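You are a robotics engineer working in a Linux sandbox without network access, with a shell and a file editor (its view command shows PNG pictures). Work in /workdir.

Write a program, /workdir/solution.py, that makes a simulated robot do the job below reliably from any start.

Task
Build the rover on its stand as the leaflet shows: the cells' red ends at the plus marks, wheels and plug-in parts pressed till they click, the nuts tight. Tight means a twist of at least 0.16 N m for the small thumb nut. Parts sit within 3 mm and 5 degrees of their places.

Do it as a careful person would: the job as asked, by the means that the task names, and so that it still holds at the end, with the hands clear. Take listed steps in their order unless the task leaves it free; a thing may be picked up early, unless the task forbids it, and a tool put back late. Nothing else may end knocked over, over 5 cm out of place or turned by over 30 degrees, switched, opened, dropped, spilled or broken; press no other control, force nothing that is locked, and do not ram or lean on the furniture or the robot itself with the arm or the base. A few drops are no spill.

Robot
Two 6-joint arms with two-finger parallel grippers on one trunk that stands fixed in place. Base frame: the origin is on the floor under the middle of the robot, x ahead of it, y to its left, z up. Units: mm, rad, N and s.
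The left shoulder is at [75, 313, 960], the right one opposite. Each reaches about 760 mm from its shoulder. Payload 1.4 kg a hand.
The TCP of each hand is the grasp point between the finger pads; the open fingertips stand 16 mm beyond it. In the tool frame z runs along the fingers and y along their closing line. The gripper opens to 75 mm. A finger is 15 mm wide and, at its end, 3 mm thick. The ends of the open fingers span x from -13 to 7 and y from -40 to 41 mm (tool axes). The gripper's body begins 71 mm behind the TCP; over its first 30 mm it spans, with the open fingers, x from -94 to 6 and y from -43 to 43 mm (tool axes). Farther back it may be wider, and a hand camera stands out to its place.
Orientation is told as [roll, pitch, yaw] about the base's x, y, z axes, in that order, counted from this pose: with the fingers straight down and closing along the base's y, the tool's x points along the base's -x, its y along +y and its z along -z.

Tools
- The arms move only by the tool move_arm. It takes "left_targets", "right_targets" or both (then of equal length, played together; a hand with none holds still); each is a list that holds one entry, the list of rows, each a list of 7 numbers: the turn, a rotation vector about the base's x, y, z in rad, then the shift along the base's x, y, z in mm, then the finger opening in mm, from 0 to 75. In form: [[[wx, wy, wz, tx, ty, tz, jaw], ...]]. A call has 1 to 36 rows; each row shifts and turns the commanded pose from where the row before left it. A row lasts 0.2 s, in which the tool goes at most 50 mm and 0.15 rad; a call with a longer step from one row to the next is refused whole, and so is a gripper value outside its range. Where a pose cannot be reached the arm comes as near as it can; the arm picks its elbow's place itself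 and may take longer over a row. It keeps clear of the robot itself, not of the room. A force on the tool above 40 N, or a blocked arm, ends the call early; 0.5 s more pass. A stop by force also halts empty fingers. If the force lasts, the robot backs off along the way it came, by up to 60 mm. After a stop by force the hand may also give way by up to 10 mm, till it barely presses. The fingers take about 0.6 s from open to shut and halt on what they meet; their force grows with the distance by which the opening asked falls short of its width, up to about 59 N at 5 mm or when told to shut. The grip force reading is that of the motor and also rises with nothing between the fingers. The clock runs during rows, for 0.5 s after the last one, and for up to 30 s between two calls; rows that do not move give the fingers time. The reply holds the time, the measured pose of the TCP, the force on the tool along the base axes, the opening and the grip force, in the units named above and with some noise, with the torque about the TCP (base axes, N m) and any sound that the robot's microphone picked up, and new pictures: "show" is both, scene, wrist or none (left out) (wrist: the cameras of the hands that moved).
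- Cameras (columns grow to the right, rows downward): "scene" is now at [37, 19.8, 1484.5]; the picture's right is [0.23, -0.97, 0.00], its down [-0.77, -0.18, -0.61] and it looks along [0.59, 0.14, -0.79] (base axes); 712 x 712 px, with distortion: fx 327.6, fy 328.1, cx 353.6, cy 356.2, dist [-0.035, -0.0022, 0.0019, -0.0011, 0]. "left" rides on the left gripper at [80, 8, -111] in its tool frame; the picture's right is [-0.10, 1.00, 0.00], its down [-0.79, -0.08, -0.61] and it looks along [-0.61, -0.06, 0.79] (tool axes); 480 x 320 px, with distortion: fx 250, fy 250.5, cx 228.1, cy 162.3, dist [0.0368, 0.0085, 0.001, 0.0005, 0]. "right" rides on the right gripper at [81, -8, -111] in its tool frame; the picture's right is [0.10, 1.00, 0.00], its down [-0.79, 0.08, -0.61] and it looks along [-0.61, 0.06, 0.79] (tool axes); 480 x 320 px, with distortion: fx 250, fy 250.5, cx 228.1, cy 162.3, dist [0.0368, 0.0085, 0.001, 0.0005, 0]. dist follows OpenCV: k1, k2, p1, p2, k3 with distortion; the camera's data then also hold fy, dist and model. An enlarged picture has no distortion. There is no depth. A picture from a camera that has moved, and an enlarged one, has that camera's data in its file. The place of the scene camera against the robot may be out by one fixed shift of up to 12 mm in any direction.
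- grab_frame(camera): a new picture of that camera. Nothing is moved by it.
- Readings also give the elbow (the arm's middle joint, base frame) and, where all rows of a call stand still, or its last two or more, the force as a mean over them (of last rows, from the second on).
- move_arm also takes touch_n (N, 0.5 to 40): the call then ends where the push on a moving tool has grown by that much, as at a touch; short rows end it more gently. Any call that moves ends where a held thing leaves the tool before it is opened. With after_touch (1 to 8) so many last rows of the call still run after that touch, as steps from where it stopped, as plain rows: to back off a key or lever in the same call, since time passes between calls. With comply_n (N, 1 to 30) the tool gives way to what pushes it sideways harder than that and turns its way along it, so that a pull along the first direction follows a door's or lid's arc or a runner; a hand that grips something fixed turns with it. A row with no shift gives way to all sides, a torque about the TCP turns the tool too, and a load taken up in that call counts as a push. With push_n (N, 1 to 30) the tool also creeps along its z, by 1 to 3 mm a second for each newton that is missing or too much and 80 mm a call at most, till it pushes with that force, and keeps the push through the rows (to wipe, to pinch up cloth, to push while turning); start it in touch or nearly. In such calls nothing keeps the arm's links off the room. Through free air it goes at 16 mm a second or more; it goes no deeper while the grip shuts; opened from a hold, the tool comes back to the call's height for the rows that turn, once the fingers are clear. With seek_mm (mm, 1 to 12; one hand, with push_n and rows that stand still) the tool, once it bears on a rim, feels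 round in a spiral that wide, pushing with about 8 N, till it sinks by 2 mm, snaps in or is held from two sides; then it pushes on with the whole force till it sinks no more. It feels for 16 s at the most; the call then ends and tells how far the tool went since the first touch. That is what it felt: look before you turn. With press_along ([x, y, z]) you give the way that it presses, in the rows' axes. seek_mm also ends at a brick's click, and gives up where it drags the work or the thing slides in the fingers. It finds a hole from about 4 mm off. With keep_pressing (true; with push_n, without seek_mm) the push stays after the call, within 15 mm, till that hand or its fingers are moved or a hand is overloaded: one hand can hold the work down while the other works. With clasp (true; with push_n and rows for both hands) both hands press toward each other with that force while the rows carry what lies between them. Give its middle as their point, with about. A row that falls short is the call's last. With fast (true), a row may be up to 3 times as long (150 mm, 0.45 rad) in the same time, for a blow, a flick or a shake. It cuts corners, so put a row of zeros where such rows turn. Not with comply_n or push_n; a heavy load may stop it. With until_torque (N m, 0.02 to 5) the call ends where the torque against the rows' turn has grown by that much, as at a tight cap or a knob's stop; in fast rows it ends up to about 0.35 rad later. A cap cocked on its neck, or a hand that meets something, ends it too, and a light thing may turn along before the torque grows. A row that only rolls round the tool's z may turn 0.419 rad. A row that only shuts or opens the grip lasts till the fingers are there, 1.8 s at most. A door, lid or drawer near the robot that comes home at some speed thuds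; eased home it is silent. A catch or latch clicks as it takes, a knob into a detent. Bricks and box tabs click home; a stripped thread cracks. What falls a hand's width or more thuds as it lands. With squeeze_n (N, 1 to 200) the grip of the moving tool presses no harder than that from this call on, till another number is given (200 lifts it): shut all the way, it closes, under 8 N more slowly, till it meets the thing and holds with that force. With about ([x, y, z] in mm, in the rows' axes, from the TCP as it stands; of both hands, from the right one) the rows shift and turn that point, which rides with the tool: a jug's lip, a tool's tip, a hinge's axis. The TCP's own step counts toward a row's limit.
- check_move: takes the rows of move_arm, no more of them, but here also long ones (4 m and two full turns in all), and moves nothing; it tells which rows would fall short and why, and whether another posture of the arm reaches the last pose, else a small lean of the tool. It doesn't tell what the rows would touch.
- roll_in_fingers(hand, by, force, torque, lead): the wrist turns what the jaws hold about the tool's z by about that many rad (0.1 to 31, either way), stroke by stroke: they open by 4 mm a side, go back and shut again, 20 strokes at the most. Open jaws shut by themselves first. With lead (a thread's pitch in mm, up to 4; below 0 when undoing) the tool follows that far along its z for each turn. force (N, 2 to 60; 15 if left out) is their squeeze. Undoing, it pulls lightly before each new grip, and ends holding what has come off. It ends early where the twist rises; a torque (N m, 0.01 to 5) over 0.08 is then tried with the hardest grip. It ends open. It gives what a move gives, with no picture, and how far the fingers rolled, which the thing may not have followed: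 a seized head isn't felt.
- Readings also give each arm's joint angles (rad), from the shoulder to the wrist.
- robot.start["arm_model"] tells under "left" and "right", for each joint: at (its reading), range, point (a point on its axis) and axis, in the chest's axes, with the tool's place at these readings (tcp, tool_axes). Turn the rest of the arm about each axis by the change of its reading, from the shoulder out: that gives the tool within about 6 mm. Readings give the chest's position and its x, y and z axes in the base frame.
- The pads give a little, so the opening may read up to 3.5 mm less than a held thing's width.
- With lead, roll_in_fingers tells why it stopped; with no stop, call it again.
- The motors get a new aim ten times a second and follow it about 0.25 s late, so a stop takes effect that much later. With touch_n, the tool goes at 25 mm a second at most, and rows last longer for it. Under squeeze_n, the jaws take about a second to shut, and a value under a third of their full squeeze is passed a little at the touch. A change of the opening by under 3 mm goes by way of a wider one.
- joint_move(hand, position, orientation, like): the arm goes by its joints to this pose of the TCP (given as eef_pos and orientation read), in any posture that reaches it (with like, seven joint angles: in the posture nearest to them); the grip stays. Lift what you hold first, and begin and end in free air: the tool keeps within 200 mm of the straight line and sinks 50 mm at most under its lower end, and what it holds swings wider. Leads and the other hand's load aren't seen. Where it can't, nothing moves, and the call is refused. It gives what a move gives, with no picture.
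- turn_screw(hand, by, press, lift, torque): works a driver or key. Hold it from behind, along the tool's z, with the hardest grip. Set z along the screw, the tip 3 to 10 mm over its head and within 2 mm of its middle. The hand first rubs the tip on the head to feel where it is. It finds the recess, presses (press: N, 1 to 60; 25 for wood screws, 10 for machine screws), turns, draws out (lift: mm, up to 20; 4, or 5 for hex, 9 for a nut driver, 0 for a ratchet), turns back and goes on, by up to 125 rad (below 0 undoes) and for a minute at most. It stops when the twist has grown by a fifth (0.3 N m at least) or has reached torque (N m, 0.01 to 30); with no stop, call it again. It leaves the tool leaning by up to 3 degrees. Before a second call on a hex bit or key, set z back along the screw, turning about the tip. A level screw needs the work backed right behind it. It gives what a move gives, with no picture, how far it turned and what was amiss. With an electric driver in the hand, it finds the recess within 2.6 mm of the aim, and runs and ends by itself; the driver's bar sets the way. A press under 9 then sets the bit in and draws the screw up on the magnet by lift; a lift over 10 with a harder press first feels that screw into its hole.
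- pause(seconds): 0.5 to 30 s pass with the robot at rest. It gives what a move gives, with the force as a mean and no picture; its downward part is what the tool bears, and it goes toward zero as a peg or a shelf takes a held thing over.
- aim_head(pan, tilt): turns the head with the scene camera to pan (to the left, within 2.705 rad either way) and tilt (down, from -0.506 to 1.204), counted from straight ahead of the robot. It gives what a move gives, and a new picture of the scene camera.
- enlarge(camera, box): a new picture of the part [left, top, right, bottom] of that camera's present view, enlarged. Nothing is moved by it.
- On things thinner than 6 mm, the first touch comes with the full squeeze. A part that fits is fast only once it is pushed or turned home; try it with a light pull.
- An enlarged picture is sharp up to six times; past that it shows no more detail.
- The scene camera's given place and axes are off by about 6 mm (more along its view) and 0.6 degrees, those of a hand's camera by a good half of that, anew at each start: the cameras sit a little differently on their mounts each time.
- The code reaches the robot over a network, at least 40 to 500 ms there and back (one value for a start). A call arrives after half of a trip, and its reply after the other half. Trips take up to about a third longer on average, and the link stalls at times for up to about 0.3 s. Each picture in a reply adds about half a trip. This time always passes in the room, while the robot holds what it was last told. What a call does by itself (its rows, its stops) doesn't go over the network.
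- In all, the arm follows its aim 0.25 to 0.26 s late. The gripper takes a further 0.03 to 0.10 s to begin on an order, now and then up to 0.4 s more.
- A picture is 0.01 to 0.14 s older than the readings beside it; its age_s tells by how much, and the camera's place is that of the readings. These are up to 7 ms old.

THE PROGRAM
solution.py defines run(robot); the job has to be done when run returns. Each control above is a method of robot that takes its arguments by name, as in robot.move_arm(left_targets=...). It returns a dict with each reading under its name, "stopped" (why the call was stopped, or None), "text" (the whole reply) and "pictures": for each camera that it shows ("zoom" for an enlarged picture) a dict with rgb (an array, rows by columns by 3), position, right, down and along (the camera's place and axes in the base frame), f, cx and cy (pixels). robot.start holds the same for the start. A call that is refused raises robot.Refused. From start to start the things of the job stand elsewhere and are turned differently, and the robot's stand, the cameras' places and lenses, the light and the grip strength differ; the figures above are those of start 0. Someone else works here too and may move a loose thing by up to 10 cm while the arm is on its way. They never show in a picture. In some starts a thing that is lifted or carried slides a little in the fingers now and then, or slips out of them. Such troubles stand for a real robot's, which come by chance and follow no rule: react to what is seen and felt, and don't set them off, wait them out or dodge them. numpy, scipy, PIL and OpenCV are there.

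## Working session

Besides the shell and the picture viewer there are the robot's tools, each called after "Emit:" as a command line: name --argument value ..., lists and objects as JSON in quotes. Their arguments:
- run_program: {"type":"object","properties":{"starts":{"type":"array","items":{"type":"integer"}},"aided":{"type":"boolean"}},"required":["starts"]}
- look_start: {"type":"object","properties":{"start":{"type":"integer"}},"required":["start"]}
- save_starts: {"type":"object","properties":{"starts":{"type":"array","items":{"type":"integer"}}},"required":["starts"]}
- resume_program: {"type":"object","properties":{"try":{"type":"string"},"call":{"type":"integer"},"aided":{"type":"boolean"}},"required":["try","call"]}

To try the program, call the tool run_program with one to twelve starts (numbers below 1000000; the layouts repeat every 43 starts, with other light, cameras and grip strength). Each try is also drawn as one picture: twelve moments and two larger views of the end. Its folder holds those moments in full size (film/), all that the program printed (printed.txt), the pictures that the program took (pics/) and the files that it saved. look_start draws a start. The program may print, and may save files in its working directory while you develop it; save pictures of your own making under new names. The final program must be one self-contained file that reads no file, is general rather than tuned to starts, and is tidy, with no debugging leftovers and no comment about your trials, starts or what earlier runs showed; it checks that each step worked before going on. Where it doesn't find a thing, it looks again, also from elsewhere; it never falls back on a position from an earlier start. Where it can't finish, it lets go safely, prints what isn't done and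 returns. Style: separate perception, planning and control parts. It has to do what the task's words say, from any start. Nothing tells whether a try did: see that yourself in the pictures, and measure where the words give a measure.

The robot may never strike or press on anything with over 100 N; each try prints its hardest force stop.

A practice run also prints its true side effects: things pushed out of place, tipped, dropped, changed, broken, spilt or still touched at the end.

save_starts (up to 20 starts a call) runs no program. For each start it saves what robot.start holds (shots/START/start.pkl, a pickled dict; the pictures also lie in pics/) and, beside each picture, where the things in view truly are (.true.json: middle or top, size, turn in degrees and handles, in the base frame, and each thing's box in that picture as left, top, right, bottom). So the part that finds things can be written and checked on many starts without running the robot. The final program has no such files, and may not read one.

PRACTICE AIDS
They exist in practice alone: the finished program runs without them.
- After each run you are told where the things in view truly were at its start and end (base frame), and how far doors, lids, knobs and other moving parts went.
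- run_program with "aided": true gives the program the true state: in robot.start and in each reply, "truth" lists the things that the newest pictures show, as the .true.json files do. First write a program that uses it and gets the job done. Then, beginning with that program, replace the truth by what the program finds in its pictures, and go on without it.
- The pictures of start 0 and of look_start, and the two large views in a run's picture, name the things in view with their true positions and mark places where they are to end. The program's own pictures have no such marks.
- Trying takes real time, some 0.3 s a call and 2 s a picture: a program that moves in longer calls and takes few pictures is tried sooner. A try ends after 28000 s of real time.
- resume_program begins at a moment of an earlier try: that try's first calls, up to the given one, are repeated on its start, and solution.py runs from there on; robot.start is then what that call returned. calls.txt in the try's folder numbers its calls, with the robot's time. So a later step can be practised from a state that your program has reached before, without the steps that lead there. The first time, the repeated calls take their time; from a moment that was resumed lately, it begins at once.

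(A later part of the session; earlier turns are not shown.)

```bash
cd /workdir; cat src/g_plan.py
```

```text
from f_eyes import *


# ======================================================================
# Planning: which hand takes a part, how, and along which way
# ======================================================================

def lattice(corners, pace):
    """Points that cover a quadrilateral."""
    a, b, c, d = np.asarray(corners, float)
    u, v = (np.linspace(0, 1, int(max(length(p), length(q)) / pace) + 2) for p, q in ((b - a, c - d), (d - a, c - b)))
    u, v = u[:, None, None], v[None, :, None]
    return ((1 - u) * (1 - v) * a + u * (1 - v) * b + u * v * c + (1 - u) * v * d).reshape(-1, 3)


def block_skin(x0, x1, y0, y1, z0, z1, pace):
    ring = [(x0, y0), (x1, y0), (x1, y1), (x0, y1)]
    sides = [[(*a, z0), (*b, z0), (*b, z1), (*a, z1)] for a, b in zip(ring, ring[1:] + ring[:1])]
    return np.vstack([lattice(face, pace) for face in sides + [[(*p, z1) for p in ring]]])


@functools.cache
def hand_skin():
    """Points on the shut hand, how each moves as the jaws open, and the gap that it should keep from things."""
    finger = np.vstack([lattice([(a[1], a[k], a[0]), (a[2], a[k], a[0]), (b[2], b[k], b[0]), (b[1], b[k], b[0])], 5 if b[0] > -20 else 12)
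                        for a, b in zip(FINGER_SECTIONS, FINGER_SECTIONS[1:]) for k in (3, 4)])
    rigid = np.vstack([block_skin(-94, 6, -43, 43, -100, -70, 16), block_skin(-94, 25, -50, 50, -200, -105, 30),
                       block_skin(20, 96, -24, 24, -135, -97, 16)])
    points = np.vstack([finger, finger * [1, -1, 1], rigid])
    opening = np.repeat([0.5, -0.5, 0], [len(finger), len(finger), len(rigid)])[:, None] * Y
    return points, opening, np.interp(-points[:, 2], [-10, 70], [2.5, 8])


def hand_points(opening):
    points, slide, _ = hand_skin()
    return points + slide * np.asarray(opening)[..., None, None]


class Terrain:
    """A map of the heights on the bench, in cells of 1 mm."""

    GAPS, HALF = (0, 1, 2, 3, 5, 8, 16), np.array([340, 620])

    def __init__(self, bench, without=()):
        self.corner = bench.chassis.pose[:2, 3] - self.HALF
        heights = np.full(2 * self.HALF, bench.level, np.float32)
        for body in bench.bodies([bench.mat, *without]) + bench.obstacles:
            points, planes = apply(body.pose, body.shape.points), body.shape.planes @ inverse(body.pose)
            for (a, b), (c, d) in zip(body.shape.point_ranges, body.shape.face_ranges):
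                self.raise_to(heights, points[a:b], planes[c:d])
        self.maps = {}
        for gap in range(self.GAPS[-1] + 1):
            if gap in self.GAPS:
                self.maps[gap] = heights
            heights = cv2.dilate(heights, cv2.getStructuringElement(cv2.MORPH_RECT if gap % 2 else cv2.MORPH_CROSS, (3, 3)))

    def raise_to(self, heights, points, planes):
        """Raise the map to the upper side of a convex solid."""
        flat = points[:, :2] - self.corner
        low, high = (np.clip(v, 0, heights.shape).astype(int) for v in (flat.min(axis=0), flat.max(axis=0) + 2))
        if np.all(high > low):
            inside = cv2.fillConvexPoly(np.zeros(high - low, np.uint8), cv2.convexHull(np.int32((flat - low)[:, ::-1] * 16)), 1, shift=4)
            x, y = (np.arange(a, b) + c for a, b, c in zip(low, high, self.corner))
            top = np.full(inside.shape, points[:, 2].max())
            for a, b, c, d in planes[planes[:, 2] > 0.2]:
                top = np.minimum(top, -(a * x[:, None] + b * y + d) / c)
            window = heights[low[0]:high[0], low[1]:high[1]]
            np.maximum(window, top, out=window, where=inside > 0, casting="unsafe")

    def heights(self, points, gap):
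        """The greatest heights within a gap round some points."""
        x, y = (np.clip((points[..., k] - self.corner[k] + 0.5).astype(int), 0, 2 * self.HALF[k] - 1) for k in (0, 1))
        return self.maps[gap][x, y]

    def clearance(self, points):
        """How far, up to 8 mm, each point is from the things on the bench."""
        clear = np.full(points.shape[:-1], 8.0)
        near = points[..., 2] < self.heights(points, 8) + 8
        close = points[near]
        clear[near] = np.max([np.minimum(gap, close[:, 2] - self.heights(close, gap)) for gap in self.GAPS[:-1]], axis=0)
        return clear

    def headroom(self, points):
        """How far some points stand above all that is near them."""
        return (points[..., 2] - self.heights(points, 16)).min(axis=-1)

    def room(self, points):
        """Like the headroom, but a wall beside the points only counts by how near it is."""
        return np.maximum(points[..., 2] - self.heights(points, 16), self.clearance(points) - 8).min(axis=-1)


class Grasps:
    """Ways to hold a kind of part: the tool's pose in the part's frame, the width and a cost for each.

    turns are the turns that map the part onto itself; those that turn it over cost a little.
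    """

    def __init__(self, kind, tools, widths, costs):
        self.tools, self.widths, self.costs = np.array(tools), np.array(widths), np.array(costs)
        spins = [np.eye(3)] if kind.axis is None else [turn(kind.axis * a) for a in np.radians(np.arange(0, 360, 10))]
        self.turns = np.array([pose(axes=twin @ spin) for twin in kind.twins for spin in spins])
        self.turn_costs = (0 if kind is SPACER else 0.8) * (np.arange(len(self.turns)) >= len(spins))


@functools.cache
def grasps_of(kind):
    """All the grasps in which the fingers meet a part only with their pads."""
    found, shape = [], kind.shape
    for point, closing, width, cost in kind.pinches:
        skin = hand_points(width + 1.5)
        skin = skin[skin[:, 2] > -110]
        lengthwise = kind.axis is not None and abs(closing @ kind.axis) > 0.9
        start = -X if closing[2] > 0.9 else unit(np.cross(closing, np.cross(closing, Z)))
        pitches = np.radians(np.arange(-45, 46, 15) if lengthwise else np.arange(0, 360, 7.5))
        signs = (1, -1) if kind.axis is None or lengthwise else (1,)
        for pitch, sign, (bite, loss) in itertools.product(pitches, signs, kind.bites):
            along = turn(closing * pitch) @ start
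            tool = pose(point - bite * along, np.c_[np.cross(sign * closing, along), sign * closing, along])
            points = apply(tool, skin)
            points = points[np.linalg.norm(points - kind.middle, axis=1) < kind.radius + 1]
            depth = np.maximum.reduceat(points @ shape.planes[:, :3].T + shape.planes[:, 3], [a for a, _ in shape.face_ranges], axis=1)
            if depth.min(initial=1) > 0.2:
                found.append((tool, width, cost + loss))
    return Grasps(kind, *zip(*found))


def posture_costs(arm, tools, entry=Z, fine=False):
    """Best are joints far from their stops, fingers that point down and close level, and a camera that looks down past the robot.

    For fine work it matters more that the camera looks down, since it tells distances along its view poorly.
    """
    costs = np.full(tools.shape[:-2], np.inf)
    downward = (tools[..., 2, 2] < -0.5) & (np.abs(tools[..., 2, 1]) < 0.65)
    T = tools[downward]
    away = T.copy()
    away[:, :3, 3] += 20 * entry + 45 * Z
    q = arm.calibration.joints(T)
    margin = np.minimum(arm.margin(q), arm.margin(arm.calibration.joints(away)))
    view, place, to_camera = -(T[:, 2, :3] @ arm.mount[:3, 2]), T[:, :3, 3], T[:, :3, :3] @ arm.mount[:3, 3]
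    passing = place + to_camera * np.clip((PLATE_TOP - place[:, 2:]) / np.maximum(to_camera[:, 2:], 1), 0, 1)
    hidden = np.clip((PLATE_FRONT + 25 - passing[:, 0]) / 15, 0, 1) * (np.abs(passing[:, 1]) < PLATE_SIDE)
    cost = (0.9 * np.maximum(0.18 / np.maximum(margin, 0.03) - 1, 0) + 4 * np.maximum(q[:, 2] - 2.5, 0) + 1.5 * (1 + T[:, 2, 2])
            + 6 * T[:, 2, 1] ** 2 + 4.5 * np.maximum(0.6 - view, 0) + 10 * fine * np.maximum(0.5 - view, 0) + 6 * hidden)
    for tool, loss in arm.shunned:
        unlike = (3 - np.sum(T[:, :3, :3] * tool[:3, :3], axis=(1, 2))) / 0.1 + np.sum((place - tool[:3, 3]) ** 2, axis=1) / 20 ** 2
        cost += loss * np.exp(-unlike)
    costs[downward] = np.where(margin > 0.03, cost, np.inf)
    return costs


def crowding(tools, openings, terrain):
    """A cost for how near the hand comes to things at each of some poses; the robot keeps a wide-open hand off its plate."""
    costs = np.zeros(len(tools))
    for k in range(0, len(tools), 100):
        turns, places = np.swapaxes(tools[k:k + 100, :3, :3], 1, 2), tools[k:k + 100, None, :3, 3]
        share = (terrain.clearance(hand_points(openings[k:k + 100]) @ turns + places) / hand_skin()[2]).min(axis=1, initial=1)
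        costs[k:k + 100] = np.where(share > 0.3, 6 * (1 - share) ** 2, np.inf)
        if places[..., 0].min() < PLATE_FRONT + 150:
            x, y, z = np.moveaxis(hand_points(WIDEST_JAW) @ turns + places, -1, 0)
            beside = (z > PLATE_BOTTOM - 8) & (z < PLATE_TOP - 20) & (np.abs(y) < PLATE_SIDE + 10)
            costs[k:k + 100] += 0.25 * (beside * (PLATE_FRONT + 20 - x)).max(axis=1, initial=0)
    return costs


class Stance:
    """The best way for one arm to have each grasp on a part at one pose.

    It is worked out lazily: costs holds lower bounds until work_out has been called for a grasp.
    plays: by how much the fingers may open beyond the part's width, each with a cost.
    """

    TAKING, RELEASING = ((12, 0.0), (8, 0.2), (5, 0.6)), ((14, 0.0), (8.4, 0.05), (5.6, 0.2), (3.5, 0.6))

    def __init__(self, arm, grasps, at, terrain, entry=Z, releasing=False):
        self.arm, self.grasps, self.terrain, self.entry = arm, grasps, terrain, entry
        self.plays = self.RELEASING if releasing else self.TAKING
        self.turned = at @ grasps.turns
        self.postures = posture_costs(arm, self.turned[None] @ grasps.tools[:, None], entry, releasing) + grasps.turn_costs
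        self.costs = self.postures.min(axis=1)
        self.done = ~np.isfinite(self.costs)
        self.spins, self.openings = np.zeros(len(self.costs), int), np.zeros(len(self.costs))

    def work_out(self, chosen):
        chosen = chosen[~self.done[chosen]]
        self.costs[chosen], self.done[chosen] = np.inf, True
        for spins, (play, loss) in itertools.product(np.argsort(self.postures[chosen], axis=1).T, self.plays):
            hopeful = self.postures[chosen, spins] + loss < self.costs[chosen] - 0.1
            if hopeful.any():
                k, spin = chosen[hopeful], spins[hopeful]
                opening = np.minimum(self.grasps.widths[k] + play, WIDEST_JAW)
                costs = self.postures[k, spin] + loss + crowding(self.turned[spin] @ self.grasps.tools[k], opening, self.terrain)
                better = costs < self.costs[k]
                self.costs[k[better]], self.openings[k[better]], self.spins[k[better]] = costs[better], opening[better], spin[better]


def cheapest(stances):
    """The cost and the number of the grasp that serves best in all of some stances."""
    while True:
        costs = stances[0].grasps.costs + sum(s.costs for s in stances)
        order = np.argsort(costs)
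        if not np.isfinite(costs[order[0]]) or all(s.done[order[0]] for s in stances):
            return costs[order[0]], order[0]
        for stance in stances:
            stance.work_out(order[~stance.done[order] & np.isfinite(costs[order])][:12])


class Carry:
    """The cheapest way to take a part from one pose to another with one grasp, given a stance for each arm at both.

    engaged tells that the part may have entered its seat; turn is the first turn that a nut is to get there.
    """

    def __init__(self, takes, leaves):
        (self.cost, k), take, leave = min(((cheapest(pair), *pair) for pair in zip(takes, leaves)), key=lambda c: c[0][0])
        self.arm, self.entry, self.grasp, self.width = take.arm, leave.entry, take.grasps.tools[k], take.grasps.widths[k]
        self.start, self.opening, self.take_cost = take.turned[take.spins[k]], take.openings[k], take.costs[k]
        self.goal, self.release = leave.turned[leave.spins[k]], leave.openings[k]
        self.part, self.seat, self.engaged, self.turn = None, None, False, 0.0

    def across(self):
        """Two directions square to the way in."""
        first = unit(X - self.entry * self.entry[0])
        return np.array([first, np.cross(self.entry, first)])

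    def tool(self, way, aside=(0, 0), spin=0.0):
        """The tool's pose when the part is some way short of its goal, and maybe a little aside and spun."""
        return nudged(self.goal, np.r_[spin * self.entry, way * self.entry + aside @ self.across()]) @ inverse(self.arm.hold)

    def bearing(self, way, force, aside=(0, 0), spin=0.0):
        """The aim with which the part, if it is held up at that pose, is pressed toward its goal."""
        tool = self.tool(way, aside, spin)
        return self.arm.bearing(tool, (tool @ self.arm.hold)[:3, 3], -force * self.entry)

    def gentle_force(self):
        return 6.0 / self.arm.softness(self.goal[:3, 3], self.entry)

    def shun(self, loss):
        self.arm.shunned += [(self.start @ self.grasp, loss), (self.goal @ self.grasp, loss)]

    def way_left(self):
        return (self.arm.pose @ self.arm.hold - self.goal)[:3, 3] @ self.entry

    def aside(self):
        """How far the part is beside its way in."""
        return self.across() @ (self.arm.pose @ self.arm.hold - self.goal)[:3, 3]


class Stroke:
    """The best clockwise turn that an arm can give a nut on its post with one of some grasps.

    drift is by how much the arm's reckoning has strayed from the post at the end of the turn.
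    """

    STEP, LONGEST, OPENING = np.radians(5), 32, 32.0

    def __init__(self, arm, at, tools, losses, terrain):
        spins = np.array([at @ pose(axes=rot_z(-a)) for a in np.arange(72) * self.STEP])
        tools, losses = tools[(at @ tools)[:, 2, 2] < -0.5], losses[(at @ tools)[:, 2, 2] < -0.5]
        T = spins[None] @ tools[:, None]
        costs = posture_costs(arm, T)
        open_ = costs < 3.5
        cramped = crowding(T[open_], np.full(open_.sum(), self.OPENING), terrain)
        costs[open_] += np.where(cramped < 1.5, cramped, np.inf)
        costs[~open_] = np.inf
        worst = np.maximum.accumulate([np.roll(costs, -n, axis=1) for n in range(self.LONGEST + 1)])
        totals = 0.5 * worst + losses[:, None] + 30 / (np.arange(self.LONGEST + 1)[:, None, None] + 0.5)
        self.arm, self.cost, self.drift = arm, totals.min(initial=np.inf), np.zeros(3)
        if np.isfinite(self.cost):
            n, k, spin = np.unravel_index(totals.argmin(), totals.shape)
            self.angle, self.start, self.grasp = n * self.STEP, spins[spin], tools[k]

    def tool(self, angle, height):
        """The tool's pose when it has turned by an angle, with the nut at some height over its seat."""
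        return shifted(self.start, height * Z + self.drift * angle / self.angle) @ pose(axes=rot_z(-angle)) @ self.grasp

    def height(self, nut):
        return (nut.pose - self.start)[2, 3]

    def path(self, angles, heights, pace, force=0.0):
        n = int(abs(angles[1] - angles[0]) / pace) + 1
        return [self.arm.bearing(self.tool(*at), self.start[:3, 3], -force * Z)
                for at in np.linspace(*np.transpose([angles, heights]), n + 1)[1:]]


class Planner:
    """Chooses the next carry for a seat: straight there if it can, else to a better place on the bench."""

    REGRASP = 4.0

    def __init__(self, bench, arms):
        self.bench, self.arms = bench, arms

    def stances(self, kind, at, terrain, **options):
        return [Stance(arm, grasps_of(kind), at, terrain, **options) for arm in self.arms]

    def next_carry(self, seat):
        kind, chassis = seat.kind, self.bench.chassis.pose
        takes = {p: self.stances(kind, p.pose, Terrain(self.bench, [p])) for p in self.bench.loose(kind)}
        parts = [p for p, stances in takes.items() if any(np.isfinite(cheapest([s])[0]) for s in stances)]
        if not parts:
            raise Trouble(f"no hand can get at the {kind.name}")
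        takes = [takes[p] for p in parts]
        seats = [s for s in STEPS[STEPS.index(seat):] if s.kind is kind and self.bench.mounted(s) is None][:len(parts)]
        terrain = Terrain(self.bench, parts)
        leaves = [self.stances(kind, chassis @ s.pose, terrain, entry=chassis[:3, :3] @ s.entry, releasing=True) for s in seats]
        carries = [[Carry(take, leave) for take in takes] for leave in leaves]
        order = min(itertools.permutations(range(len(parts)), len(seats)), key=lambda order: 0.01 * self.way(parts[order[0]], seat)
                    * (kind is not SPACER) + sum(min(row[k].cost, 12) for row, k in zip(carries, order)))
        k = next((k for k in order if self.way(parts[k], seat) < 15), order[0])
        carry = carries[0][k]
        carry.seat = seat
        least = min(cheapest([s])[0] for s in leaves[0]) + min(cheapest([s])[0] for s in takes[k])
        if not np.isfinite(least):
            raise Trouble(f"no hand can get at the place of the {kind.name}")
        if carry.cost > least + self.REGRASP:
            carry = min(carry, self.detour(parts[k], takes[k], leaves[0]), key=lambda c: c.cost)
        if not np.isfinite(carry.cost):
            raise Trouble(f"no way is found to bring the {kind.name} to its place")
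        carry.part = parts[k]
        return carry

    def way(self, part, seat):
        return length(part.pose[:3, 3] - (self.bench.chassis.pose @ seat.pose)[:3, 3])

    def free_places(self, part, terrain):
        """Level places with room round them, in easy reach of the left, both or the right arm."""
        bench, room = self.bench, part.kind.radius + 14
        x0, y0 = bench.chassis.pose[:2, 3]
        spots = np.array([(x, y, 0) for x in np.arange(bench.front + room + 10, x0 + 130, 10) for y in np.arange(y0 - 480, y0 + 480, 10)])
        ring = np.array([(r * np.cos(a), r * np.sin(a), 0) for r in np.linspace(0, room, 5) for a in np.arange(12) * np.pi / 6])
        heights = terrain.heights(spots[:, None] + ring, 5)
        spots[:, 2] = heights.max(axis=1)
        spots = spots[(np.ptp(heights, axis=1) < 1) & (spots[:, 2] < bench.level + BOARD_HEIGHT + 1)]
        cramped = np.clip(terrain.heights(spots[:, None] + 3 * ring, 16) - spots[:, 2:], 0, 40).mean(axis=1)
        return [spots[np.argmin(np.hypot(spots[:, 0] - 400, spots[:, 1] - y) + 8 * cramped)] for y in (260, 0, -260)] if len(spots) else []

    def resting_poses(self, part, terrain):
        """Poses in which a part can be put down at the free places."""
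        kind = part.kind
        for place, rest in itertools.product(self.free_places(part, terrain), resting_turns(kind)):
            upright = kind.axis is not None and abs(rest[2] @ kind.axis) > 0.99
            if rest[2, 2] > 0.99 or kind is SPACER or part.pose[2, 2] < 0.8:
                for yaw in [0] if upright else np.radians(np.arange(0, 360 if len(kind.twins) == 1 else 180, 45)):
                    axes = rot_z(yaw) @ rest
                    yield pose(place - axes @ kind.middle - Z * ((kind.shape.points - kind.middle) @ axes[2]).min(), axes)

    def detour(self, part, takes, leaves):
        """The first carry of the cheapest chain that rests the part on its way, once if that will do."""
        terrain = Terrain(self.bench, [part])
        stops = [self.stances(part.kind, at, terrain) for at in self.resting_poses(part, terrain)]
        carries = [Carry(takes, stop) for stop in stops]
        first = np.array([c.cost for c in carries]) + self.REGRASP
        onward = np.array([Carry(stop, leaves).cost for stop in stops])
        if len(stops) and (first + onward).min() > first.min() + onward.min() + 1.5 * self.REGRASP:
            for stance in itertools.chain(*stops):
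                stance.work_out(np.arange(len(stance.costs)))
            costs = np.array([np.concatenate([s.costs + s.grasps.costs / 2 for s in stop]) for stop in stops])
            for _ in range(3):
                onward = np.minimum(onward, (costs + (costs + onward[:, None]).min(axis=0)).min(axis=1) + self.REGRASP)
        for carry, total in zip(carries, first + onward):
            carry.cost = total
        return min(carries, key=lambda c: c.cost, default=Carry(takes, leaves))

    def confirm(self, carry):
        """Tell whether a carry is still good, now that its part has been seen from near."""
        part = carry.part
        tool = part.pose @ carry.grasp
        cost = posture_costs(carry.arm, tool[None]) + crowding(tool[None], np.array([carry.opening]), Terrain(self.bench, [part]))
        return is_near(tool, carry.start @ carry.grasp, 15, 17) and cost[0] < carry.take_cost + 1.5

    def way_in(self, part, seat):
        """How far a part that has entered a seat has still to go; infinite if it lies elsewhere."""
        goal, entry = self.bench.chassis.pose @ seat.pose, self.bench.chassis.pose[:3, :3] @ seat.entry
        at = turned_like(part.kind, part.pose, goal)
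        way = np.clip((at - goal)[:3, 3] @ entry, 0, part.kind.depth)
        return way if is_near(at, shifted(goal, way * entry), 2.5, 6) else np.inf

    def held(self, arm):
        return Grasps(arm.load.kind, [inverse(arm.hold)], [arm.held_width + 0.5], [0])

    def adjust(self, carry):
        """Bring a carry into line with how its part sits in the fingers; tell whether it can still be done."""
        arm = carry.arm
        stance = Stance(arm, self.held(arm), carry.goal, Terrain(self.bench, [arm.load]), carry.entry, releasing=True)
        if np.isfinite(cheapest([stance])[0]):
            carry.goal, carry.release = stance.turned[stance.spins[0]], stance.openings[0]
            return True
        return is_near(carry.tool(0), carry.goal @ carry.grasp, 3.5, 4)

    def set_down(self, carry):
        """Turn a carry into one that rests its part on the bench; tell whether a place is found."""
        arm = carry.arm
        terrain = Terrain(self.bench, [arm.load])
        stances = [Stance(arm, self.held(arm), at, terrain) for at in self.resting_poses(arm.load, terrain)]
        stance = min(stances, key=lambda s: cheapest([s])[0], default=None)
        if stance is None or not np.isfinite(stance.costs[0]):
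            return False
        carry.seat, carry.entry, carry.goal, carry.release = None, Z, stance.turned[stance.spins[0]], stance.openings[0]
        return True

    def first_turn(self, carry):
        """Spin the goal of a nut so that the hand can go on to turn it, and note by which angle it can."""
        arm = carry.arm
        over = pose(axes=NUT.twins[int(carry.goal[2, 2] < 0)])
        stroke = Stroke(arm, self.bench.chassis.pose @ carry.seat.pose, inverse(arm.hold @ over)[None], np.zeros(1),
                        Terrain(self.bench, [arm.load]))
        usable = np.isfinite(stroke.cost) and stroke.angle > 0.3
        carry.goal, carry.turn = (stroke.start @ over, stroke.angle) if usable else (carry.goal, 0.0)

    def stroke(self, nut):
        at, terrain, grasps = self.bench.chassis.pose @ nut.seat.pose, Terrain(self.bench, [nut]), grasps_of(NUT)
        firm = grasps.costs < 0.8
        stroke = min((Stroke(arm, at, grasps.tools[firm], grasps.costs[firm], terrain) for arm in self.arms), key=lambda s: s.cost)
        if not np.isfinite(stroke.cost) or stroke.angle < 0.3:
            raise Trouble("no hand can turn the nut")
        return stroke

    def practice_postures(self, arm):
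        """Unlike postures over the bench, each with an opening, in which an arm can learn its errors."""
        side = -arm.linkage.sign
        for x, y, z, roll, pitch, opening in ((-130, 90, 130, 0, 0.15, 75), (-60, 170, 110, 0.9, 0.1, 45), (-70, 60, 90, -0.7, 0.45, 30)):
            place = self.bench.chassis.pose[:3, 3] + (x, side * y, z)
            out = place[:2] - arm.linkage.base[:2]
            axes = rot_z(np.arctan2(out[1], out[0])) @ rot_y(np.pi - pitch) @ rot_z(side * roll)
            while arm.margin(arm.calibration.joints(pose(place, axes))) < 0.1 and length(place[:2] - arm.linkage.base[:2]) > 300:
                place[:2] -= 10 * unit(out)
            yield arm.calibration.joints(pose(place, axes)), opening

    def lookout(self, place):
        """The arm and the tool pose that serve best to look at a place from above, or None."""
        terrain, rated = Terrain(self.bench), []
        axes = [pose(axes=rot_z(yaw) @ rot_y(np.pi + lean) @ rot_z(roll))
                for yaw, lean, roll in itertools.product(np.arange(12) * np.pi / 6, (0, 0.3, 0.6), np.arange(12) * np.pi / 6)]
        for arm in self.arms:
            tools = pose(place) @ np.array(axes) @ pose(-apply(arm.mount, (0, -50, 250)))
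            costs = posture_costs(arm, tools) + 3 * tools[:, 2, :3] @ arm.mount[:3, 2]
            rated += [(costs[k], arm, tools[k]) for k in np.argsort(costs)[:40]
                      if np.isfinite(costs[k]) and terrain.headroom(apply(tools[k], hand_points(WIDEST_JAW))) > 25]
        return min(rated, key=lambda r: r[0])[1:] if rated else None

    def scan_places(self, near):
        """Places whose surroundings cover the bench, beginning near some place."""
        middle = np.r_[self.bench.chassis.pose[:2, 3], self.bench.level]
        return sorted((middle + (x, y, 0) for x in (-90, 90) for y in (-400, -200, 0, 200, 400)), key=lambda p: length((p - near)[:2]))


def parking(arm):
    return arm.linkage.joints(pose((230, -480 * arm.linkage.sign, 1020), rot_y(np.pi)))


def carried_points(arm, opening=None):
    """Points on the hand and on what it holds, in the tool frame."""
    points = hand_points(arm.width if opening is None else opening)
    return points if arm.load is None else np.vstack([points, apply(arm.hold, arm.load.shape.points)])


def above(arm, tool, terrain, least, room=18):
    """A pose at least some way over a tool pose, at which the hand and its load stand clear of the bench."""
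    for rise in np.arange(least, least + 100, 4):
        lifted = shifted(tool, rise * Z)
        if terrain.headroom(apply(lifted, carried_points(arm))) > room:
            return lifted
    return shifted(tool, (least + 30) * Z)


def route(arm, goal, terrain):
    """Joint angles that lead to a posture over everything on the bench, and not much higher."""
    points, rated = carried_points(arm, max(arm.width, arm.jaw)), []
    ups = [np.array([0, -lift, fold, 0, 0, 0])
           for lift, fold in ((0, 0), (0.05, 0), (0.1, 0), (0.17, 0.03), (0.26, 0.08), (0.4, 0.25), (0.6, 0.5))]
    for first, last in sorted((pair for pair in np.ndindex(len(ups), len(ups)) if np.ptp(pair) < 3), key=sum):
        corners = [arm.q] + [arm.q + ups[first]] * (first > 0) + [goal + ups[last]] * (last > 0) + [goal]
        path = [q for start, end in zip(corners, corners[1:]) for q in arm.sweep(end, start)]
        tools = np.array([arm.calibration.tool(q) for q in [arm.q] + path])
        tools = np.concatenate([np.linspace(a, b, 4, endpoint=False) for a, b in zip(tools, tools[1:])] + [tools[-1:]])
        room = terrain.room(points @ np.swapaxes(tools[:, :3, :3], 1, 2) + tools[:, None, :3, 3])
        way = np.r_[0, np.cumsum(np.linalg.norm(np.diff(tools[:, :3, 3], axis=0), axis=1))]
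        wanted = np.minimum(np.minimum(room[0] + 0.2 * way, room[-1] + 0.2 * (way[-1] - way)) - 4, 30)
        shortfall = np.sum(np.maximum(wanted - room, 0) ** 2)
        rated.append((shortfall + 8 * (first + last), room.min() - min(room[0], room[-1], 8), path))
        if shortfall < 5:
            break
    _, spare, path = min(rated, key=lambda r: r[0] + 1e4 * (r[1] < -4))
    if spare < -4:
        raise Trouble("no free way is found for the arm")
    return path


def way_up(tool):
    """Straight up or, close to the robot's plate, up and away from that."""
    return unit(Z + X * np.clip((PLATE_FRONT + 62 - tool[0, 3]) / 30, 0, 1))


def way_out(tool):
    """The direction nearest to the way up in which open fingers slide off a part."""
    up, closing = way_up(tool), tool[:3, 1]
    return unit(up - (up @ closing) * closing)
```

```bash
cd /workdir; cat src/b_models.py; cat src/f_eyes.py
```

```text
from a_geometry import *


# ======================================================================
# The kit and the hand: shapes, colours, ways to hold each part, and the leaflet's steps
# ======================================================================

RED, BLACK, WHITE, HOLE = (180, 62, 56), (60, 60, 59), (232, 230, 222), (32, 20, 18)
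MAT, WOOD, STEEL, BRASS = (48, 84, 64), (160, 137, 101), (160, 158, 150), (180, 132, 38)
TEAL, PURPLE, GREEN, BLUE = (42, 150, 142), (109, 59, 159), (50, 130, 66), (52, 84, 165)
ORANGE, YELLOW, NYLON, PLUG = (225, 119, 42), (235, 185, 32), (204, 201, 191), (38, 38, 38)

X, Y, Z = np.eye(3)
ALONG_Y, HALF_TURN = rot_x(-np.pi / 2), rot_z(np.pi)

CHASSIS_HEIGHT, BOARD_HEIGHT = 35.4, 10.0
POSTS = [(70, 0), (-16, 50), (-16, -50)]
POST_HEIGHT, DECK_LEVEL, DECK_THICKNESS = 39.5, 28.0, 5.0


def both_sides(solids):
    return solids + [Solid(s.points * [1, -1, 1], s.colour, s.plain, s.shiny) for s in solids]


def placed(solids, place=(0, 0, 0), axes=None):
    return [s.at(place, axes) for s in solids]


def keyed(half_x, half_y, cut):
    """A rectangle with the corner cut off that keys a plug."""
    return [(half_x, -half_y), (half_x, half_y), (cut - half_x, half_y), (-half_x, half_y - cut), (-half_x, -half_y)]


def chassis_solids():
    """The chassis on its stand; z is 0 on the plate, and the rover's nose points along -x."""
    plate = rounded([(94, -66), (94, 66), (-52, 66), (-102, 48), (-102, -48), (-52, -66)], 8)
    solids = [prism(plate, -5, 0, RED), box(-100, 98.5, -54, 54, -CHASSIS_HEIGHT, 8.6 - CHASSIS_HEIGHT, (50, 45, 45)),
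              cylinder(10.2, 0, 0.05, HOLE).at((-65, 0, 0)), prism(keyed(4.25, 18.25, 3.3), 0, 0.05, HOLE).at((-90, 0, 0))]
    for x in (-80, 80):
        solids += both_sides(placed([cylinder(3.5, 0, 0.05, (70, 30, 28), 16),
                                     cylinder(2, 0, 0.1, STEEL, 8, plain=True, shiny=True)], (x, 40, 0)))
    for x, y in POSTS:
        solids += placed([cylinder(2.85, 0, 30.2, (150, 45, 40), 12),
                          lathe([(2.85, 30.2), (2.85, 37.8), (2, POST_HEIGHT)], STEEL, 12, shiny=True)], (x, y, 0))
    cell_bay = [box(-9, 9, -32.2, 32.2, 0, 0.1, BLACK)] + both_sides(
        [box(-7.7, 7.7, 33.4, 36.3, 0, 13.8, BLACK), box(9.6, 12.2, 22.2, 27.7, 0, 9, BLACK),
         box(-12.2, -9.6, 22.2, 27.7, 0, 9, BLACK)])
    plus = [box(-4.7, 4.7, -1.1, 1.1, 0, 0.1, WHITE), box(-1.1, 1.1, -4.7, 4.7, 0, 0.1, WHITE)]
    solids += placed(cell_bay, (-32, 0, 0)) + placed(cell_bay, (3, 0, 0))
    solids += placed(plus, (-35, -44, 0)) + placed(plus, (8, -44, 0))
    motor_bay = [box(-12.4, 12.4, 9.4, 62, 0, 0.1, BLACK), box(-12.5, 12.5, 6.7, 9.4, 0, 10.8, BLACK)]
    for s in (1, -1):
        motor_bay += [box(13.2 * s, 15.7 * s, 12.2, 21.7, 0, 10.6, BLACK), box(13.2 * s, 15.7 * s, 50.3, 62.4, 0, 10.6, BLACK),
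                      box(6 * s, 15.6 * s, 62.6, 65.1, 0, 10.7, BLACK)]
    return solids + placed(both_sides(motor_bay), (39, 0, 0))


class Kind:
    """A type of part.

    pinches: (point between the pads, closing direction, width, cost) for each way to hold it.
    bites: (how far beyond the TCP that point lies, cost).
    axis: the axis about which it is round, if any. twins: further turns that map it onto itself.
    mark: the colour by which it is spotted. depth: how far it slides from first contact till it is home.
    push: the force in N with which it is first pressed, if it has to click.
    """

    def __init__(self, name, solids, pinches, mark, depth, push=0, axis=None, twins=(), bites=((11, 0), (13.5, 0.9))):
        self.name, self.shape, self.pinches, self.mark, self.bites = name, Shape(solids), pinches, mark, bites
        self.depth, self.push, self.axis, self.twins = depth, push, axis, [np.eye(3), *twins]
        self.middle = (self.shape.points.min(axis=0) + self.shape.points.max(axis=0)) / 2
        self.radius = np.linalg.norm(self.shape.points - self.middle, axis=1).max()


def upright_pinches(x, heights, closing, width, cost=0.0):
    """Pinches one over the other: the higher, the less sure."""
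    return [((x, 0, z), closing, width, cost + 0.25 * k) for k, z in enumerate(heights)]


CELL = Kind(
    "cell", placed([cylinder(8.85, -16.8, 32.5, TEAL), cylinder(8.85, -32.3, -16.8, (195, 54, 46)),
                    cylinder(7.3, 32, 32.6, STEEL, shiny=True)], axes=ALONG_Y),
    [((0, 0, 0), X, 18, 0), ((0, 11, 0), X, 18, 1.2), ((0, -11, 0), X, 18, 1.2), ((0, 0, 0), Y, 65, 2)],
    TEAL, 13.7, push=16, axis=Y, bites=((11, 0), (13, 0.5)))

MOTOR = Kind(
    "motor", [box(-12.5, 12.5, -22, 0, -12.5, 12.5, (170, 125, 35), shiny=True)] + placed(
        [cylinder(12.4, -51.8, -22, STEEL, shiny=True), cylinder(4.9, 0, 5.6, STEEL, 12, shiny=True),
         cylinder(2.5, 5.6, 16.4, STEEL, 12, shiny=True)], axes=ALONG_Y),
    [((0, -26, 0), X, 25, 0), ((0, -26, 3), X, 25, 0.3)]
    + [((0, -30, 0), rot_y(a) @ X, 25, 0.5) for a in np.radians([-36, -30, -24, -18, -10, 10, 18, 24, 30, 36])],
    BRASS, 11, twins=[rot_y(k * np.pi / 2) for k in (1, 2, 3)], bites=((11, 0), (13.5, 0.5)))

WHEEL = Kind(
    "wheel", placed([lathe([(26, -9), (27.9, -7), (27.9, 7), (26, 9)], (48, 48, 48), 40),
                     cylinder(21, -9.1, 9.1, YELLOW, 32)], axes=ALONG_Y),
    [((0, 0, 0), X, 56, 0), ((0, 3, 0), X, 56, 1), ((0, -3, 0), X, 56, 1), ((0, 0, 20), Y, 18, 2)],
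    YELLOW, 11, push=10, axis=Y, twins=[HALF_TURN], bites=((5, 0), (11, 0.5)))

SPACER = Kind(
    "spacer", [cylinder(6.2, -13.95, 13.95, (135, 122, 100), shiny=True), cylinder(6.18, -14, 14, STEEL, shiny=True),
               cylinder(3.3, -14.05, 14.05, (58, 55, 48), 16)],
    upright_pinches(0, (5, 8), X, 12) + [((3, 0, 0), Z, 28, 0.5)], STEEL, POST_HEIGHT, axis=Z, twins=[rot_x(np.pi)],
    bites=((9, 0), (11.5, 0.1), (14, 0.8)))

NUT = Kind(
    "nut", [cylinder(11.1, -6.5, 6.5, BRASS, shiny=True), cylinder(3.3, -6.55, 6.55, (60, 40, 15), 16)],
    upright_pinches(0, (1.5, 3, 4.5), X, 22.5) + [((4, 0, 0), Z, 13, 2)], BRASS, POST_HEIGHT - DECK_LEVEL - DECK_THICKNESS,
    axis=Z, twins=[rot_x(np.pi)])

DECK = Kind(
    "deck", [prism(rounded([(84, -62), (84, 62), (-44, 62), (-44, -62)], 8), 0, DECK_THICKNESS, NYLON),
             prism(keyed(16.5, 21.6, 7), 5, 15, PLUG).at((20.2, 0, 0)), prism(keyed(8.5, 12.6, 6.4), 5, 15, PLUG).at((-28.7, 0, 0)),
             cylinder(9.45, 5, 15, PLUG).at((62.2, -41, 0))]
    + [cylinder(3.3, -0.05, 5.05, (58, 55, 48), 16).at((x, y, 0)) for x, y in POSTS],
    upright_pinches(20.2, (12.5, 14), Y, 43.2) + upright_pinches(20.2, (12.5, 14), X, 33, 0.1)
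    + upright_pinches(-26.5, (12.5, 14), Y, 25.2, 1.5),
    NYLON, POST_HEIGHT - DECK_LEVEL)

LINE_SENSOR = Kind(
    "line sensor", [prism(keyed(4, 18, 3.3), 0, 9.5, PLUG), box(-6.9, 6.9, -22.9, 22.9, 9.5, 20.2, PURPLE)]
    + [box(1.6, 4.9, y - 1.65, y + 1.65, 20.2, 20.3, WHITE) for y in (-16, -8, 0, 8, 16)],
    upright_pinches(0, (16.5, 18), X, 14) + upright_pinches(0, (16.5, 18), Y, 46, 0.2)
    + [((x, 0, z), Y, 46, 1) for x in (-3.5, 3.5) for z in (12, 17)] + [((0, 0, 12), X, 14, 1)]
    + [((x, 0, 10), Z, 20.3, 2) for x in (-2, 2)],
    PURPLE, 9.5, push=14)

CASTER = Kind(
    "caster", [lathe([(4, 0), (6, 2), (7.3, 4.5)], STEEL, 16, plain=True, shiny=True), cylinder(10, 4.5, 14.5, NYLON, shiny=True),
               lathe([(13.4, 14.5), (13.4, 25.5), (12.7, 26.2)], NYLON, 32, shiny=True)],
    upright_pinches(0, (23, 24.5), X, 27) + [((0, 0, 13.1), Z, 26.2, 1.5), ((0, 0, 17.5), X, 27, 1.5), ((0, 0, 9.5), X, 20, 2.5)],
    NYLON, 14.5, push=13, axis=Z)

MODULE = Kind(
    "control module", [prism(keyed(13, 18, 4.5), 0, 7.2, PLUG), box(-16.9, 16.9, -21.9, 21.9, 7.2, 16.5, GREEN),
                       box(-3.9, 10, -2.8, 11.1, 16.5, 17.7, BLACK), box(-5.3, 11.6, -4.3, 12.5, 16.5, 16.8, STEEL, shiny=True),
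                       box(6.7, 15.6, -15.9, -7.9, 16.5, 19.3, STEEL, shiny=True),
                       box(-3.9, 0.2, -13.9, -9.9, 16.5, 18.4, (195, 54, 46))],
    upright_pinches(0, (13.5, 15), Y, 44) + upright_pinches(0, (13.5, 15), X, 34, 0.1)
    + [((0, 0, 10), Y, 44, 1), ((0, 0, 10), X, 34, 1.5), ((0, 0, 3.6), Y, 36, 2.5), ((0, 0, 3.6), X, 26, 2.5)],
    GREEN, 7.2, push=16)

RANGER = Kind(
    "distance sensor", [prism(keyed(5, 10, 3.3), 0, 7.2, PLUG), box(-8.9, 8.9, -12.7, 12.7, 7.2, 14.4, BLUE),
                        box(3.1, 6, -21.8, 21.8, 15, 34.7, BLUE)]
    + both_sides(placed([cylinder(7.9, -7.85, 3.1, STEEL, shiny=True), cylinder(6.25, -7.95, -7.85, PLUG)],
                        (0, 12.5, 25.4), rot_y(np.pi / 2))),
    upright_pinches(2.5, (23, 27), Y, 43.6) + [((-1, 0, 25.4), Y, 43.6, 1), ((0, 0, 10.8), X, 17.8, 2), ((0, 0, 10.8), Y, 25.4, 2)]
    + [((-1, y, 25.4), X, 14, 2) for y in (-12.5, 12.5)],
    BLUE, 7.2, push=16)

BEACON = Kind(
    "beacon", [cylinder(6.5, 0, 7, PLUG), cylinder(10.4, 7, 11.8, PLUG),
               lathe([(10.45, 11.8), (10.45, 23.8), (9.7, 26.4), (7.8, 28.3), (5.2, 29)], ORANGE)],
    upright_pinches(0, (17, 20), X, 21) + [((0, 0, 14.5), Z, 29, 1.5)], ORANGE, 7, push=16, axis=Z)


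class Seat:
    """Where a part belongs, in the chassis's frame, and the direction from which it comes."""

    def __init__(self, name, kind, place, axes=None, entry=Z):
        self.name, self.kind, self.pose, self.entry = name, kind, pose(place, axes), entry


ON_DECK = DECK_LEVEL + 7.8
POST_NAMES = ("rear", "left", "right")
STEPS = [
    Seat("rear cell", CELL, (3, 0, 9)), Seat("front cell", CELL, (-32, 0, 9)),
    Seat("line sensor", LINE_SENSOR, (-90, 0, -9.5)), Seat("caster", CASTER, (-65, 0, -14.5)),
    Seat("left motor", MOTOR, (39, 62, 12.5)), Seat("right motor", MOTOR, (39, -62, 12.5), HALF_TURN),
    Seat("left wheel", WHEEL, (39, 76.6, 12.5), entry=Y), Seat("right wheel", WHEEL, (39, -76.6, 12.5), HALF_TURN, -Y),
    *[Seat(name + " spacer", SPACER, (x, y, 14)) for name, (x, y) in zip(POST_NAMES, POSTS)],
    Seat("deck", DECK, (0, 0, DECK_LEVEL)),
    *[Seat(name + " nut", NUT, (x, y, DECK_LEVEL + DECK_THICKNESS + 6.5)) for name, (x, y) in zip(POST_NAMES, POSTS)],
    Seat("beacon", BEACON, (62.2, -41, ON_DECK)), Seat("distance sensor", RANGER, (-28.7, 0, ON_DECK)),
    Seat("control module", MODULE, (20.2, 0, ON_DECK))]


class Tray:
    """A wooden board with nests for parts; z is 0 on its top. side is +1 left of the chassis."""

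    def __init__(self, side, bounds, fittings, nests):
        self.side, self.bounds = side, bounds
        self.nests = [(kind, pose(place, axes)) for kind, place, axes in nests]
        rims = [rim.at((*at[:2, 3], 0), at[:3, :3]) for kind, at in self.nests for rim in NEST_RIMS.get(kind, [])]
        self.shape = Shape([box(*bounds, -BOARD_HEIGHT, 0, WOOD)] + fittings + rims)


def rim(x0, x1, y0, y1, height):
    return box(x0, x1, y0, y1, 0, height, (140, 115, 85), plain=True)


NEST_RIMS = {
    CELL: both_sides([rim(9.5, 15, 22, 28, 6), rim(-15, -9.5, 22, 28, 6)]),
    MOTOR: [rim(s * 13.2, s * 19, y0, y1, 8) for s in (1, -1) for y0, y1 in ((-50, -40), (-12, 3))],
    WHEEL: both_sides([rim(-17, 17, 9.5, 12.5, 8)]) + [rim(s * 20, s * 26, -9, 9, 8) for s in (1, -1)],
    LINE_SENSOR: [rim(-7.5, 7.5, -21.5, 21.5, 6)], MODULE: [rim(-17, 17, -22, 22, 5)],
    RANGER: [rim(-9, 9, -13, 13, 5)], BEACON: [rim(-7.5, 7.5, -7.5, 7.5, 5)]}

TRAYS = [
    Tray(+1, (-255, 44.3, -60, 179.7),
         placed([cylinder(14.9, 0, 16.7, (175, 152, 113)), cylinder(10.8, 16.7, 16.75, (85, 68, 45))], (-215.2, -5, 0))
         + [cylinder(2.2, 0, 8, STEEL, 8, plain=True, shiny=True).at((0, y, 0)) for y in (0, 60, 120)],
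         [(CELL, (-219, 119.6, 9), None), (CELL, (-164, 119.6, 9), None), (LINE_SENSOR, (-155, -5, 0), None),
          (MOTOR, (-85, 31.9, 12.5), None), (WHEEL, (-81.2, 130.1, 28), None)]),
    Tray(-1, (-104.8, 194.6, -144.8, 94.8), [],
         [(NUT, (0, y, 6.5), None) for y in (-60, 0, 60)]
         + [(MODULE, (57, 50, 0), None), (RANGER, (115, 50, 0), None), (BEACON, (167, 50, 0), None),
            (DECK, (91.8, -73.1, 12), None), (MOTOR, (-70, 13.2, 12.5), HALF_TURN), (WHEEL, (-53.8, -95.1, 28), HALF_TURN)])]

CHASSIS = Shape(chassis_solids())

# A finger's cross-sections in the tool frame: z, its span in x, and its span in y beyond half the opening.
FINGER_SECTIONS = np.array([(16, -5, 4.7, 0.3, 2.2), (14.3, -6.1, 6.3, -0.15, 2.45), (-13.35, -32.5, 6.3, 0.9, 7.5),
                            (-40.6, -57.2, 5.65, 3.2, 19.6), (-53.8, -86, 6.3, 3.3, 24.3), (-68, -88, 6.4, 3.9, 24.3)])
PINCH_POINT = np.array([0, 0, 11.0])
WIDEST_JAW = 75.0


def finger_shape(side):
    rings = [[(x, side * y, z) for x in (x0, x1) for y in (y0, y1)] for z, x0, x1, y0, y1 in FINGER_SECTIONS]
    return Shape([Solid(a + b, (52, 52, 54)) for a, b in zip(rings, rings[1:])])


FINGERS = {side: finger_shape(side) for side in (1, -1)}
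PALM = Shape([box(-94, 6, -43, 43, -100, -68, None, plain=True)])

# The plate that carries the robot's arms, in the base frame.
PLATE_FRONT, PLATE_SIDE, PLATE_BOTTOM, PLATE_TOP = 153.0, 438.0, 800.0, 878.0
PLATE = Shape([box(-100, PLATE_FRONT, -PLATE_SIDE, PLATE_SIDE, PLATE_TOP - 60, PLATE_TOP, None, plain=True)])
from e_arm import *


# ======================================================================
# Perception: looking with the hands' cameras
# ======================================================================

def spun_like(kind, at, like):
    """The pose of a part, spun about its axis if it is round, so that it comes nearest to another pose."""
    if kind.axis is None:
        return at
    tilt = Rotation.align_vectors([at[:3, :3] @ kind.axis], [like[:3, :3] @ kind.axis])[0].as_matrix()
    return pose(at[:3, 3], tilt @ like[:3, :3])


def turned_like(kind, at, like):
    """Of the poses in which a part fills the same space, the one that is nearest to another pose."""
    return min((spun_like(kind, at @ pose(axes=twin), like) for twin in kind.twins), key=lambda T: length(difference(T, like)[:3]))


def is_near(at, goal, way, degrees):
    miss = difference(at, goal)
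    return length(miss[3:]) < way and length(miss[:3]) < np.radians(degrees)


def hand_bodies(arm, frame, riding, weight=0):
    """The fingers and the palm; frame is the tool's pose."""
    return [Body(FINGERS[s], frame @ pose((0, s * arm.width / 2, 0)), riding=riding, weight=weight)
            for s in (1, -1)] + [Body(PALM, frame, riding=riding, weight=0)]


class Sight:
    """What a hand's camera shows now, with an enlargement round one part. It also teaches the arm where it is."""

    def __init__(self, arm, bench, part, loosenings):
        self.arm, self.bench, self.part = arm, bench, part
        if arm.load is not None:
            arm.load.pose = arm.pose @ arm.hold
        self.views = [self.picture(arm.robot.grab_frame(camera=arm.name), arm.name)]
        if part is not None:
            self.enlarge(part)
        arm.calibration.arrive(arm.q)
        self.hand = hand_bodies(arm, inverse(arm.mount), True)
        self.sure = self.place_camera(loosenings)
        self.camera = arm.pose @ arm.mount

    def picture(self, reply, name):
        self.arm.read(reply)
        return View(reply["pictures"][name])

    def enlarge(self, part):
        seen = apply(inverse(self.arm.pose @ self.arm.mount) @ part.pose, part.shape.points)
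        pixels, size = self.views[0].pixels(seen), self.views[0].size
        span = size * np.clip(np.max((np.ptp(pixels, axis=0) + 50) / size), 0.33, 0.6)
        corner = np.clip((pixels.min(axis=0) + pixels.max(axis=0) - span) / 2, 0, size - span)
        reply = self.arm.robot.enlarge(camera=self.arm.name, box=[int(v) for v in (*corner, *(corner + span))])
        self.views[1:] = [self.picture(reply, "zoom")]

    def place_camera(self, loosenings):
        """Fit the camera to the known things, within ever wider bounds; tell whether they bear it out."""
        arm, bench = self.arm, self.bench
        guess, doubt = arm.pose @ arm.mount, arm.calibration.doubt
        bodies = [Body(b.shape, b.pose, weight=b.weight) for b in bench.fixtures()] + self.hand
        bodies += [Body(p.shape, p.pose, weight=0 if p is self.part or p.rough else 0.5) for p in bench.parts if p is not arm.load]
        if arm.load is not None:
            bodies.append(Body(arm.load.shape, inverse(arm.mount) @ arm.hold, riding=True, weight=0))
        for times in loosenings:
            arm.calibration.loosen(times)
            expected = arm.calibration.spread(arm.q, guess[:3, 3])
            reach = 1.8 * self.views[0].f * np.sqrt(np.trace(expected[:3, :3]) + np.trace(expected[3:, 3:]) / 200 ** 2)
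            coarse = Fit(self.views[:1], guess, expected, bodies)
            coarse.slide(np.clip(reach, 10, 50)).refine((24, 16, 16, 12, 6) if reach > 50 else (16, 12, 6) if reach > 16 else (8, 4))
            fit = Fit(self.views, guess, expected, bodies)
            fit.eye.pose = coarse.camera
            fit.refine((5, 3, 2))
            if fit.eye.support > 0.45 + 0.01 * times and fit.eye.count > 40 + 15 * times:
                note("  look", arm.name[0], difference(fit.camera, guess), fit.eye.support, fit.eye.count, times or "")
                arm.calibration.learn(arm.q, arm.mount, fit.camera, fit.eye.doubt)
                return True
        note("  look FAILED", arm.name[0], difference(fit.camera, guess), fit.eye.support, fit.eye.count)
        arm.calibration.doubt = doubt
        return False

    def fit(self, at, freedom, reaches=(8, 4)):
        """The part's body, fitted from a pose within some freedom."""
        kind = self.part.kind
        body = Body(kind.shape, at, freedom)
        bodies = [body] + hiding(self.bench.bodies([self.part]), apply(at, kind.middle), 120) + self.hand
        fit = Fit(self.views, self.camera, None, bodies)
        Fit(self.views[:1], self.camera, None, bodies).refine(reaches)
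        fit.refine((6, 4, 3, 2))
        body.pose = spun_like(kind, body.pose, at)
        return body

    def search(self):
        """A search in this view, for which the part in question is not on the bench."""
        bench = copy.copy(self.bench)
        bench.parts = [p for p in bench.parts if p is not self.part]
        return Search(self.views[0], self.camera, bench, self.hand)


class Eyes:
    """Keeps the bench, the held parts and the arms' calibrations up to date."""

    BACKDROP = Shape([box(-3000, 3000, -3000, 3000, 1000, 1001, (125, 120, 100), plain=True, shiny=True)])

    def __init__(self, robot):
        self.survey = Survey(robot)
        self.bench, view = self.survey.run()
        Search(view, self.survey.camera, self.bench).complete()

    def review(self):
        """Go over the bench again with the head's camera."""
        view = self.survey.again(self.bench)
        Search(view, self.survey.camera, self.bench).complete()

    def look(self, arm, part=None):
        """A sight; if the camera cannot be placed in it, a second one for which the arm has been given time to come to rest."""
        sight = Sight(arm, self.bench, part, (0, 5))
        if sight.sure:
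            return sight
        arm.read(arm.robot.pause(seconds=1))
        return Sight(arm, self.bench, part, (0, 12))

    def scan(self, arm):
        """Look with a hand's camera for the parts that the bench lacks."""
        sight = self.look(arm)
        if sight.sure:
            Search(sight.views[0], sight.camera, self.bench, sight.hand).complete()

    def find_mount(self, arm, doubt):
        """Tell from the fingers where the camera sits on the hand; returns the doubt that is left."""
        view = View(arm.robot.grab_frame(camera=arm.name)["pictures"][arm.name])
        bodies = hand_bodies(arm, np.eye(4), False, 1) + [Body(self.BACKDROP, arm.mount, weight=0)]
        fit = Fit([view], arm.mount, doubt, bodies).refine((20, 12, 6, 3))
        if fit.eye.support < 0.5:
            return doubt
        arm.mount = fit.camera
        return 2 * fit.eye.doubt

    def locate(self, arm, part):
        """Note how a loose part lies, searching round its last place if need be."""
        sight = self.look(arm, part)
        readings = [(sight.fit(part.pose, part.freedom), part.level)]
        if part.rough or readings[0][0].support < 0.6:
            others = sight.search().candidates(part.kind, lambda place: length((place - part.middle)[:2]) < 140)[:5]
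            if others and length(others[0].middle - part.middle) > 12:
                sight.enlarge(others[0])
            readings += [(sight.fit(p.pose, p.freedom), p.level) for p in others]
        body, level = max(readings, key=lambda r: r[0].support + 0.06 * r[1] + 0.03 * (r is readings[0]))
        note("locate", part.kind.name, difference(body.pose, part.pose), level, [round(r[0].support, 2) for r in readings], body.count)
        if body.support < (0.3 if not part.rough or part.merit > Part.SURE else 0.7 if 0 < part.merit < Part.LIKELY else 0.5):
            if body.count < 25 and not part.rough:
                arm.shunned.append((arm.pose, 2.0))
                part.rough = True
                raise Trouble(f"the {part.kind.name} is hidden from the {arm.name} hand's camera")
            self.bench.lose(part)
            raise Trouble(f"the {part.kind.name} is not where it was")
        part.pose, part.level, part.rough, part.merit = turned_like(part.kind, body.pose, part.pose), level, False, 0.0

    def see_grasped(self, arm, part):
        """Note how a part sits in the fingers that have just shut on it."""
        freedom = spread((1.5, 1.5, 2), (1.5, 1.5, 0.4)) if part.level else spread(4, 1.5)
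        body = self.look(arm, part).fit(part.pose, freedom)
        note("grasped", difference(body.pose, part.pose), body.support, body.count)
        if body.support > 0.3:
            part.pose = body.pose
        arm.load, arm.hold, arm.held_width = part, inverse(arm.pose) @ part.pose, arm.width

    def see_load(self, arm):
        """Note where the hand and its load are, which may have slid or swung between the pads; tell whether both are made out."""
        sight = self.look(arm, arm.load)
        if not sight.sure:
            return False
        at = arm.pose @ arm.hold
        body = sight.fit(at, spread(0.6, 0.35))
        change = difference(body.pose, at)
        moved = length(change[3:]) > 0.7 or length(change[:3]) > 0.025
        if moved or body.support < 0.6:
            pinch, freedom = apply(arm.pose, PINCH_POINT), spread((1.5, 8, 1.5), (3, 0.4, 3), arm.pose)
            swings = [pose(pinch, turn(arm.pose[:3, 1] * a)) @ pose(-pinch) for a in (0, -0.25, 0.25)[:1 if body.support > 0.6 else 3]]
            slid = max((sight.fit(swing @ at, freedom, (16, 8, 4)) for swing in swings), key=lambda b: b.support)
            note("  slid?", change, body.support, difference(slid.pose, at), slid.support)
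            if slid.support > body.support + (-0.02 if moved else 0.08):
                body = slid
        note("hold", difference(inverse(arm.pose) @ body.pose, arm.hold), body.support, body.count)
        if body.support < 0.3 and body.count > 30:
            return False
        arm.load.pose, arm.hold = body.pose, inverse(arm.pose) @ body.pose
        return True

    def see_left(self, arm, part):
        """Tell whether a part lies where the hand has left it."""
        body = self.look(arm, part).fit(part.pose, spread(1.5, (1, 1, 0.5)))
        note("left", difference(body.pose, part.pose), body.support, body.count)
        return body.support > 0.35 and is_near(body.pose, part.pose, 2.8, 4.5)

    def see_nut(self, arm, nut):
        """Note how high a nut stands on its post; tell whether it may be there."""
        body = self.look(arm, nut).fit(nut.pose, spread((1, 1, 0), (0.3, 0.3, 1.5)))
        note("nut", difference(body.pose, self.bench.chassis.pose @ nut.seat.pose)[3:], body.support)
        if body.support > 0.4:
            nut.pose = shifted(nut.pose, Z * (body.pose - nut.pose)[2, 3])
        return body.support > 0.25 or body.count < 30
```

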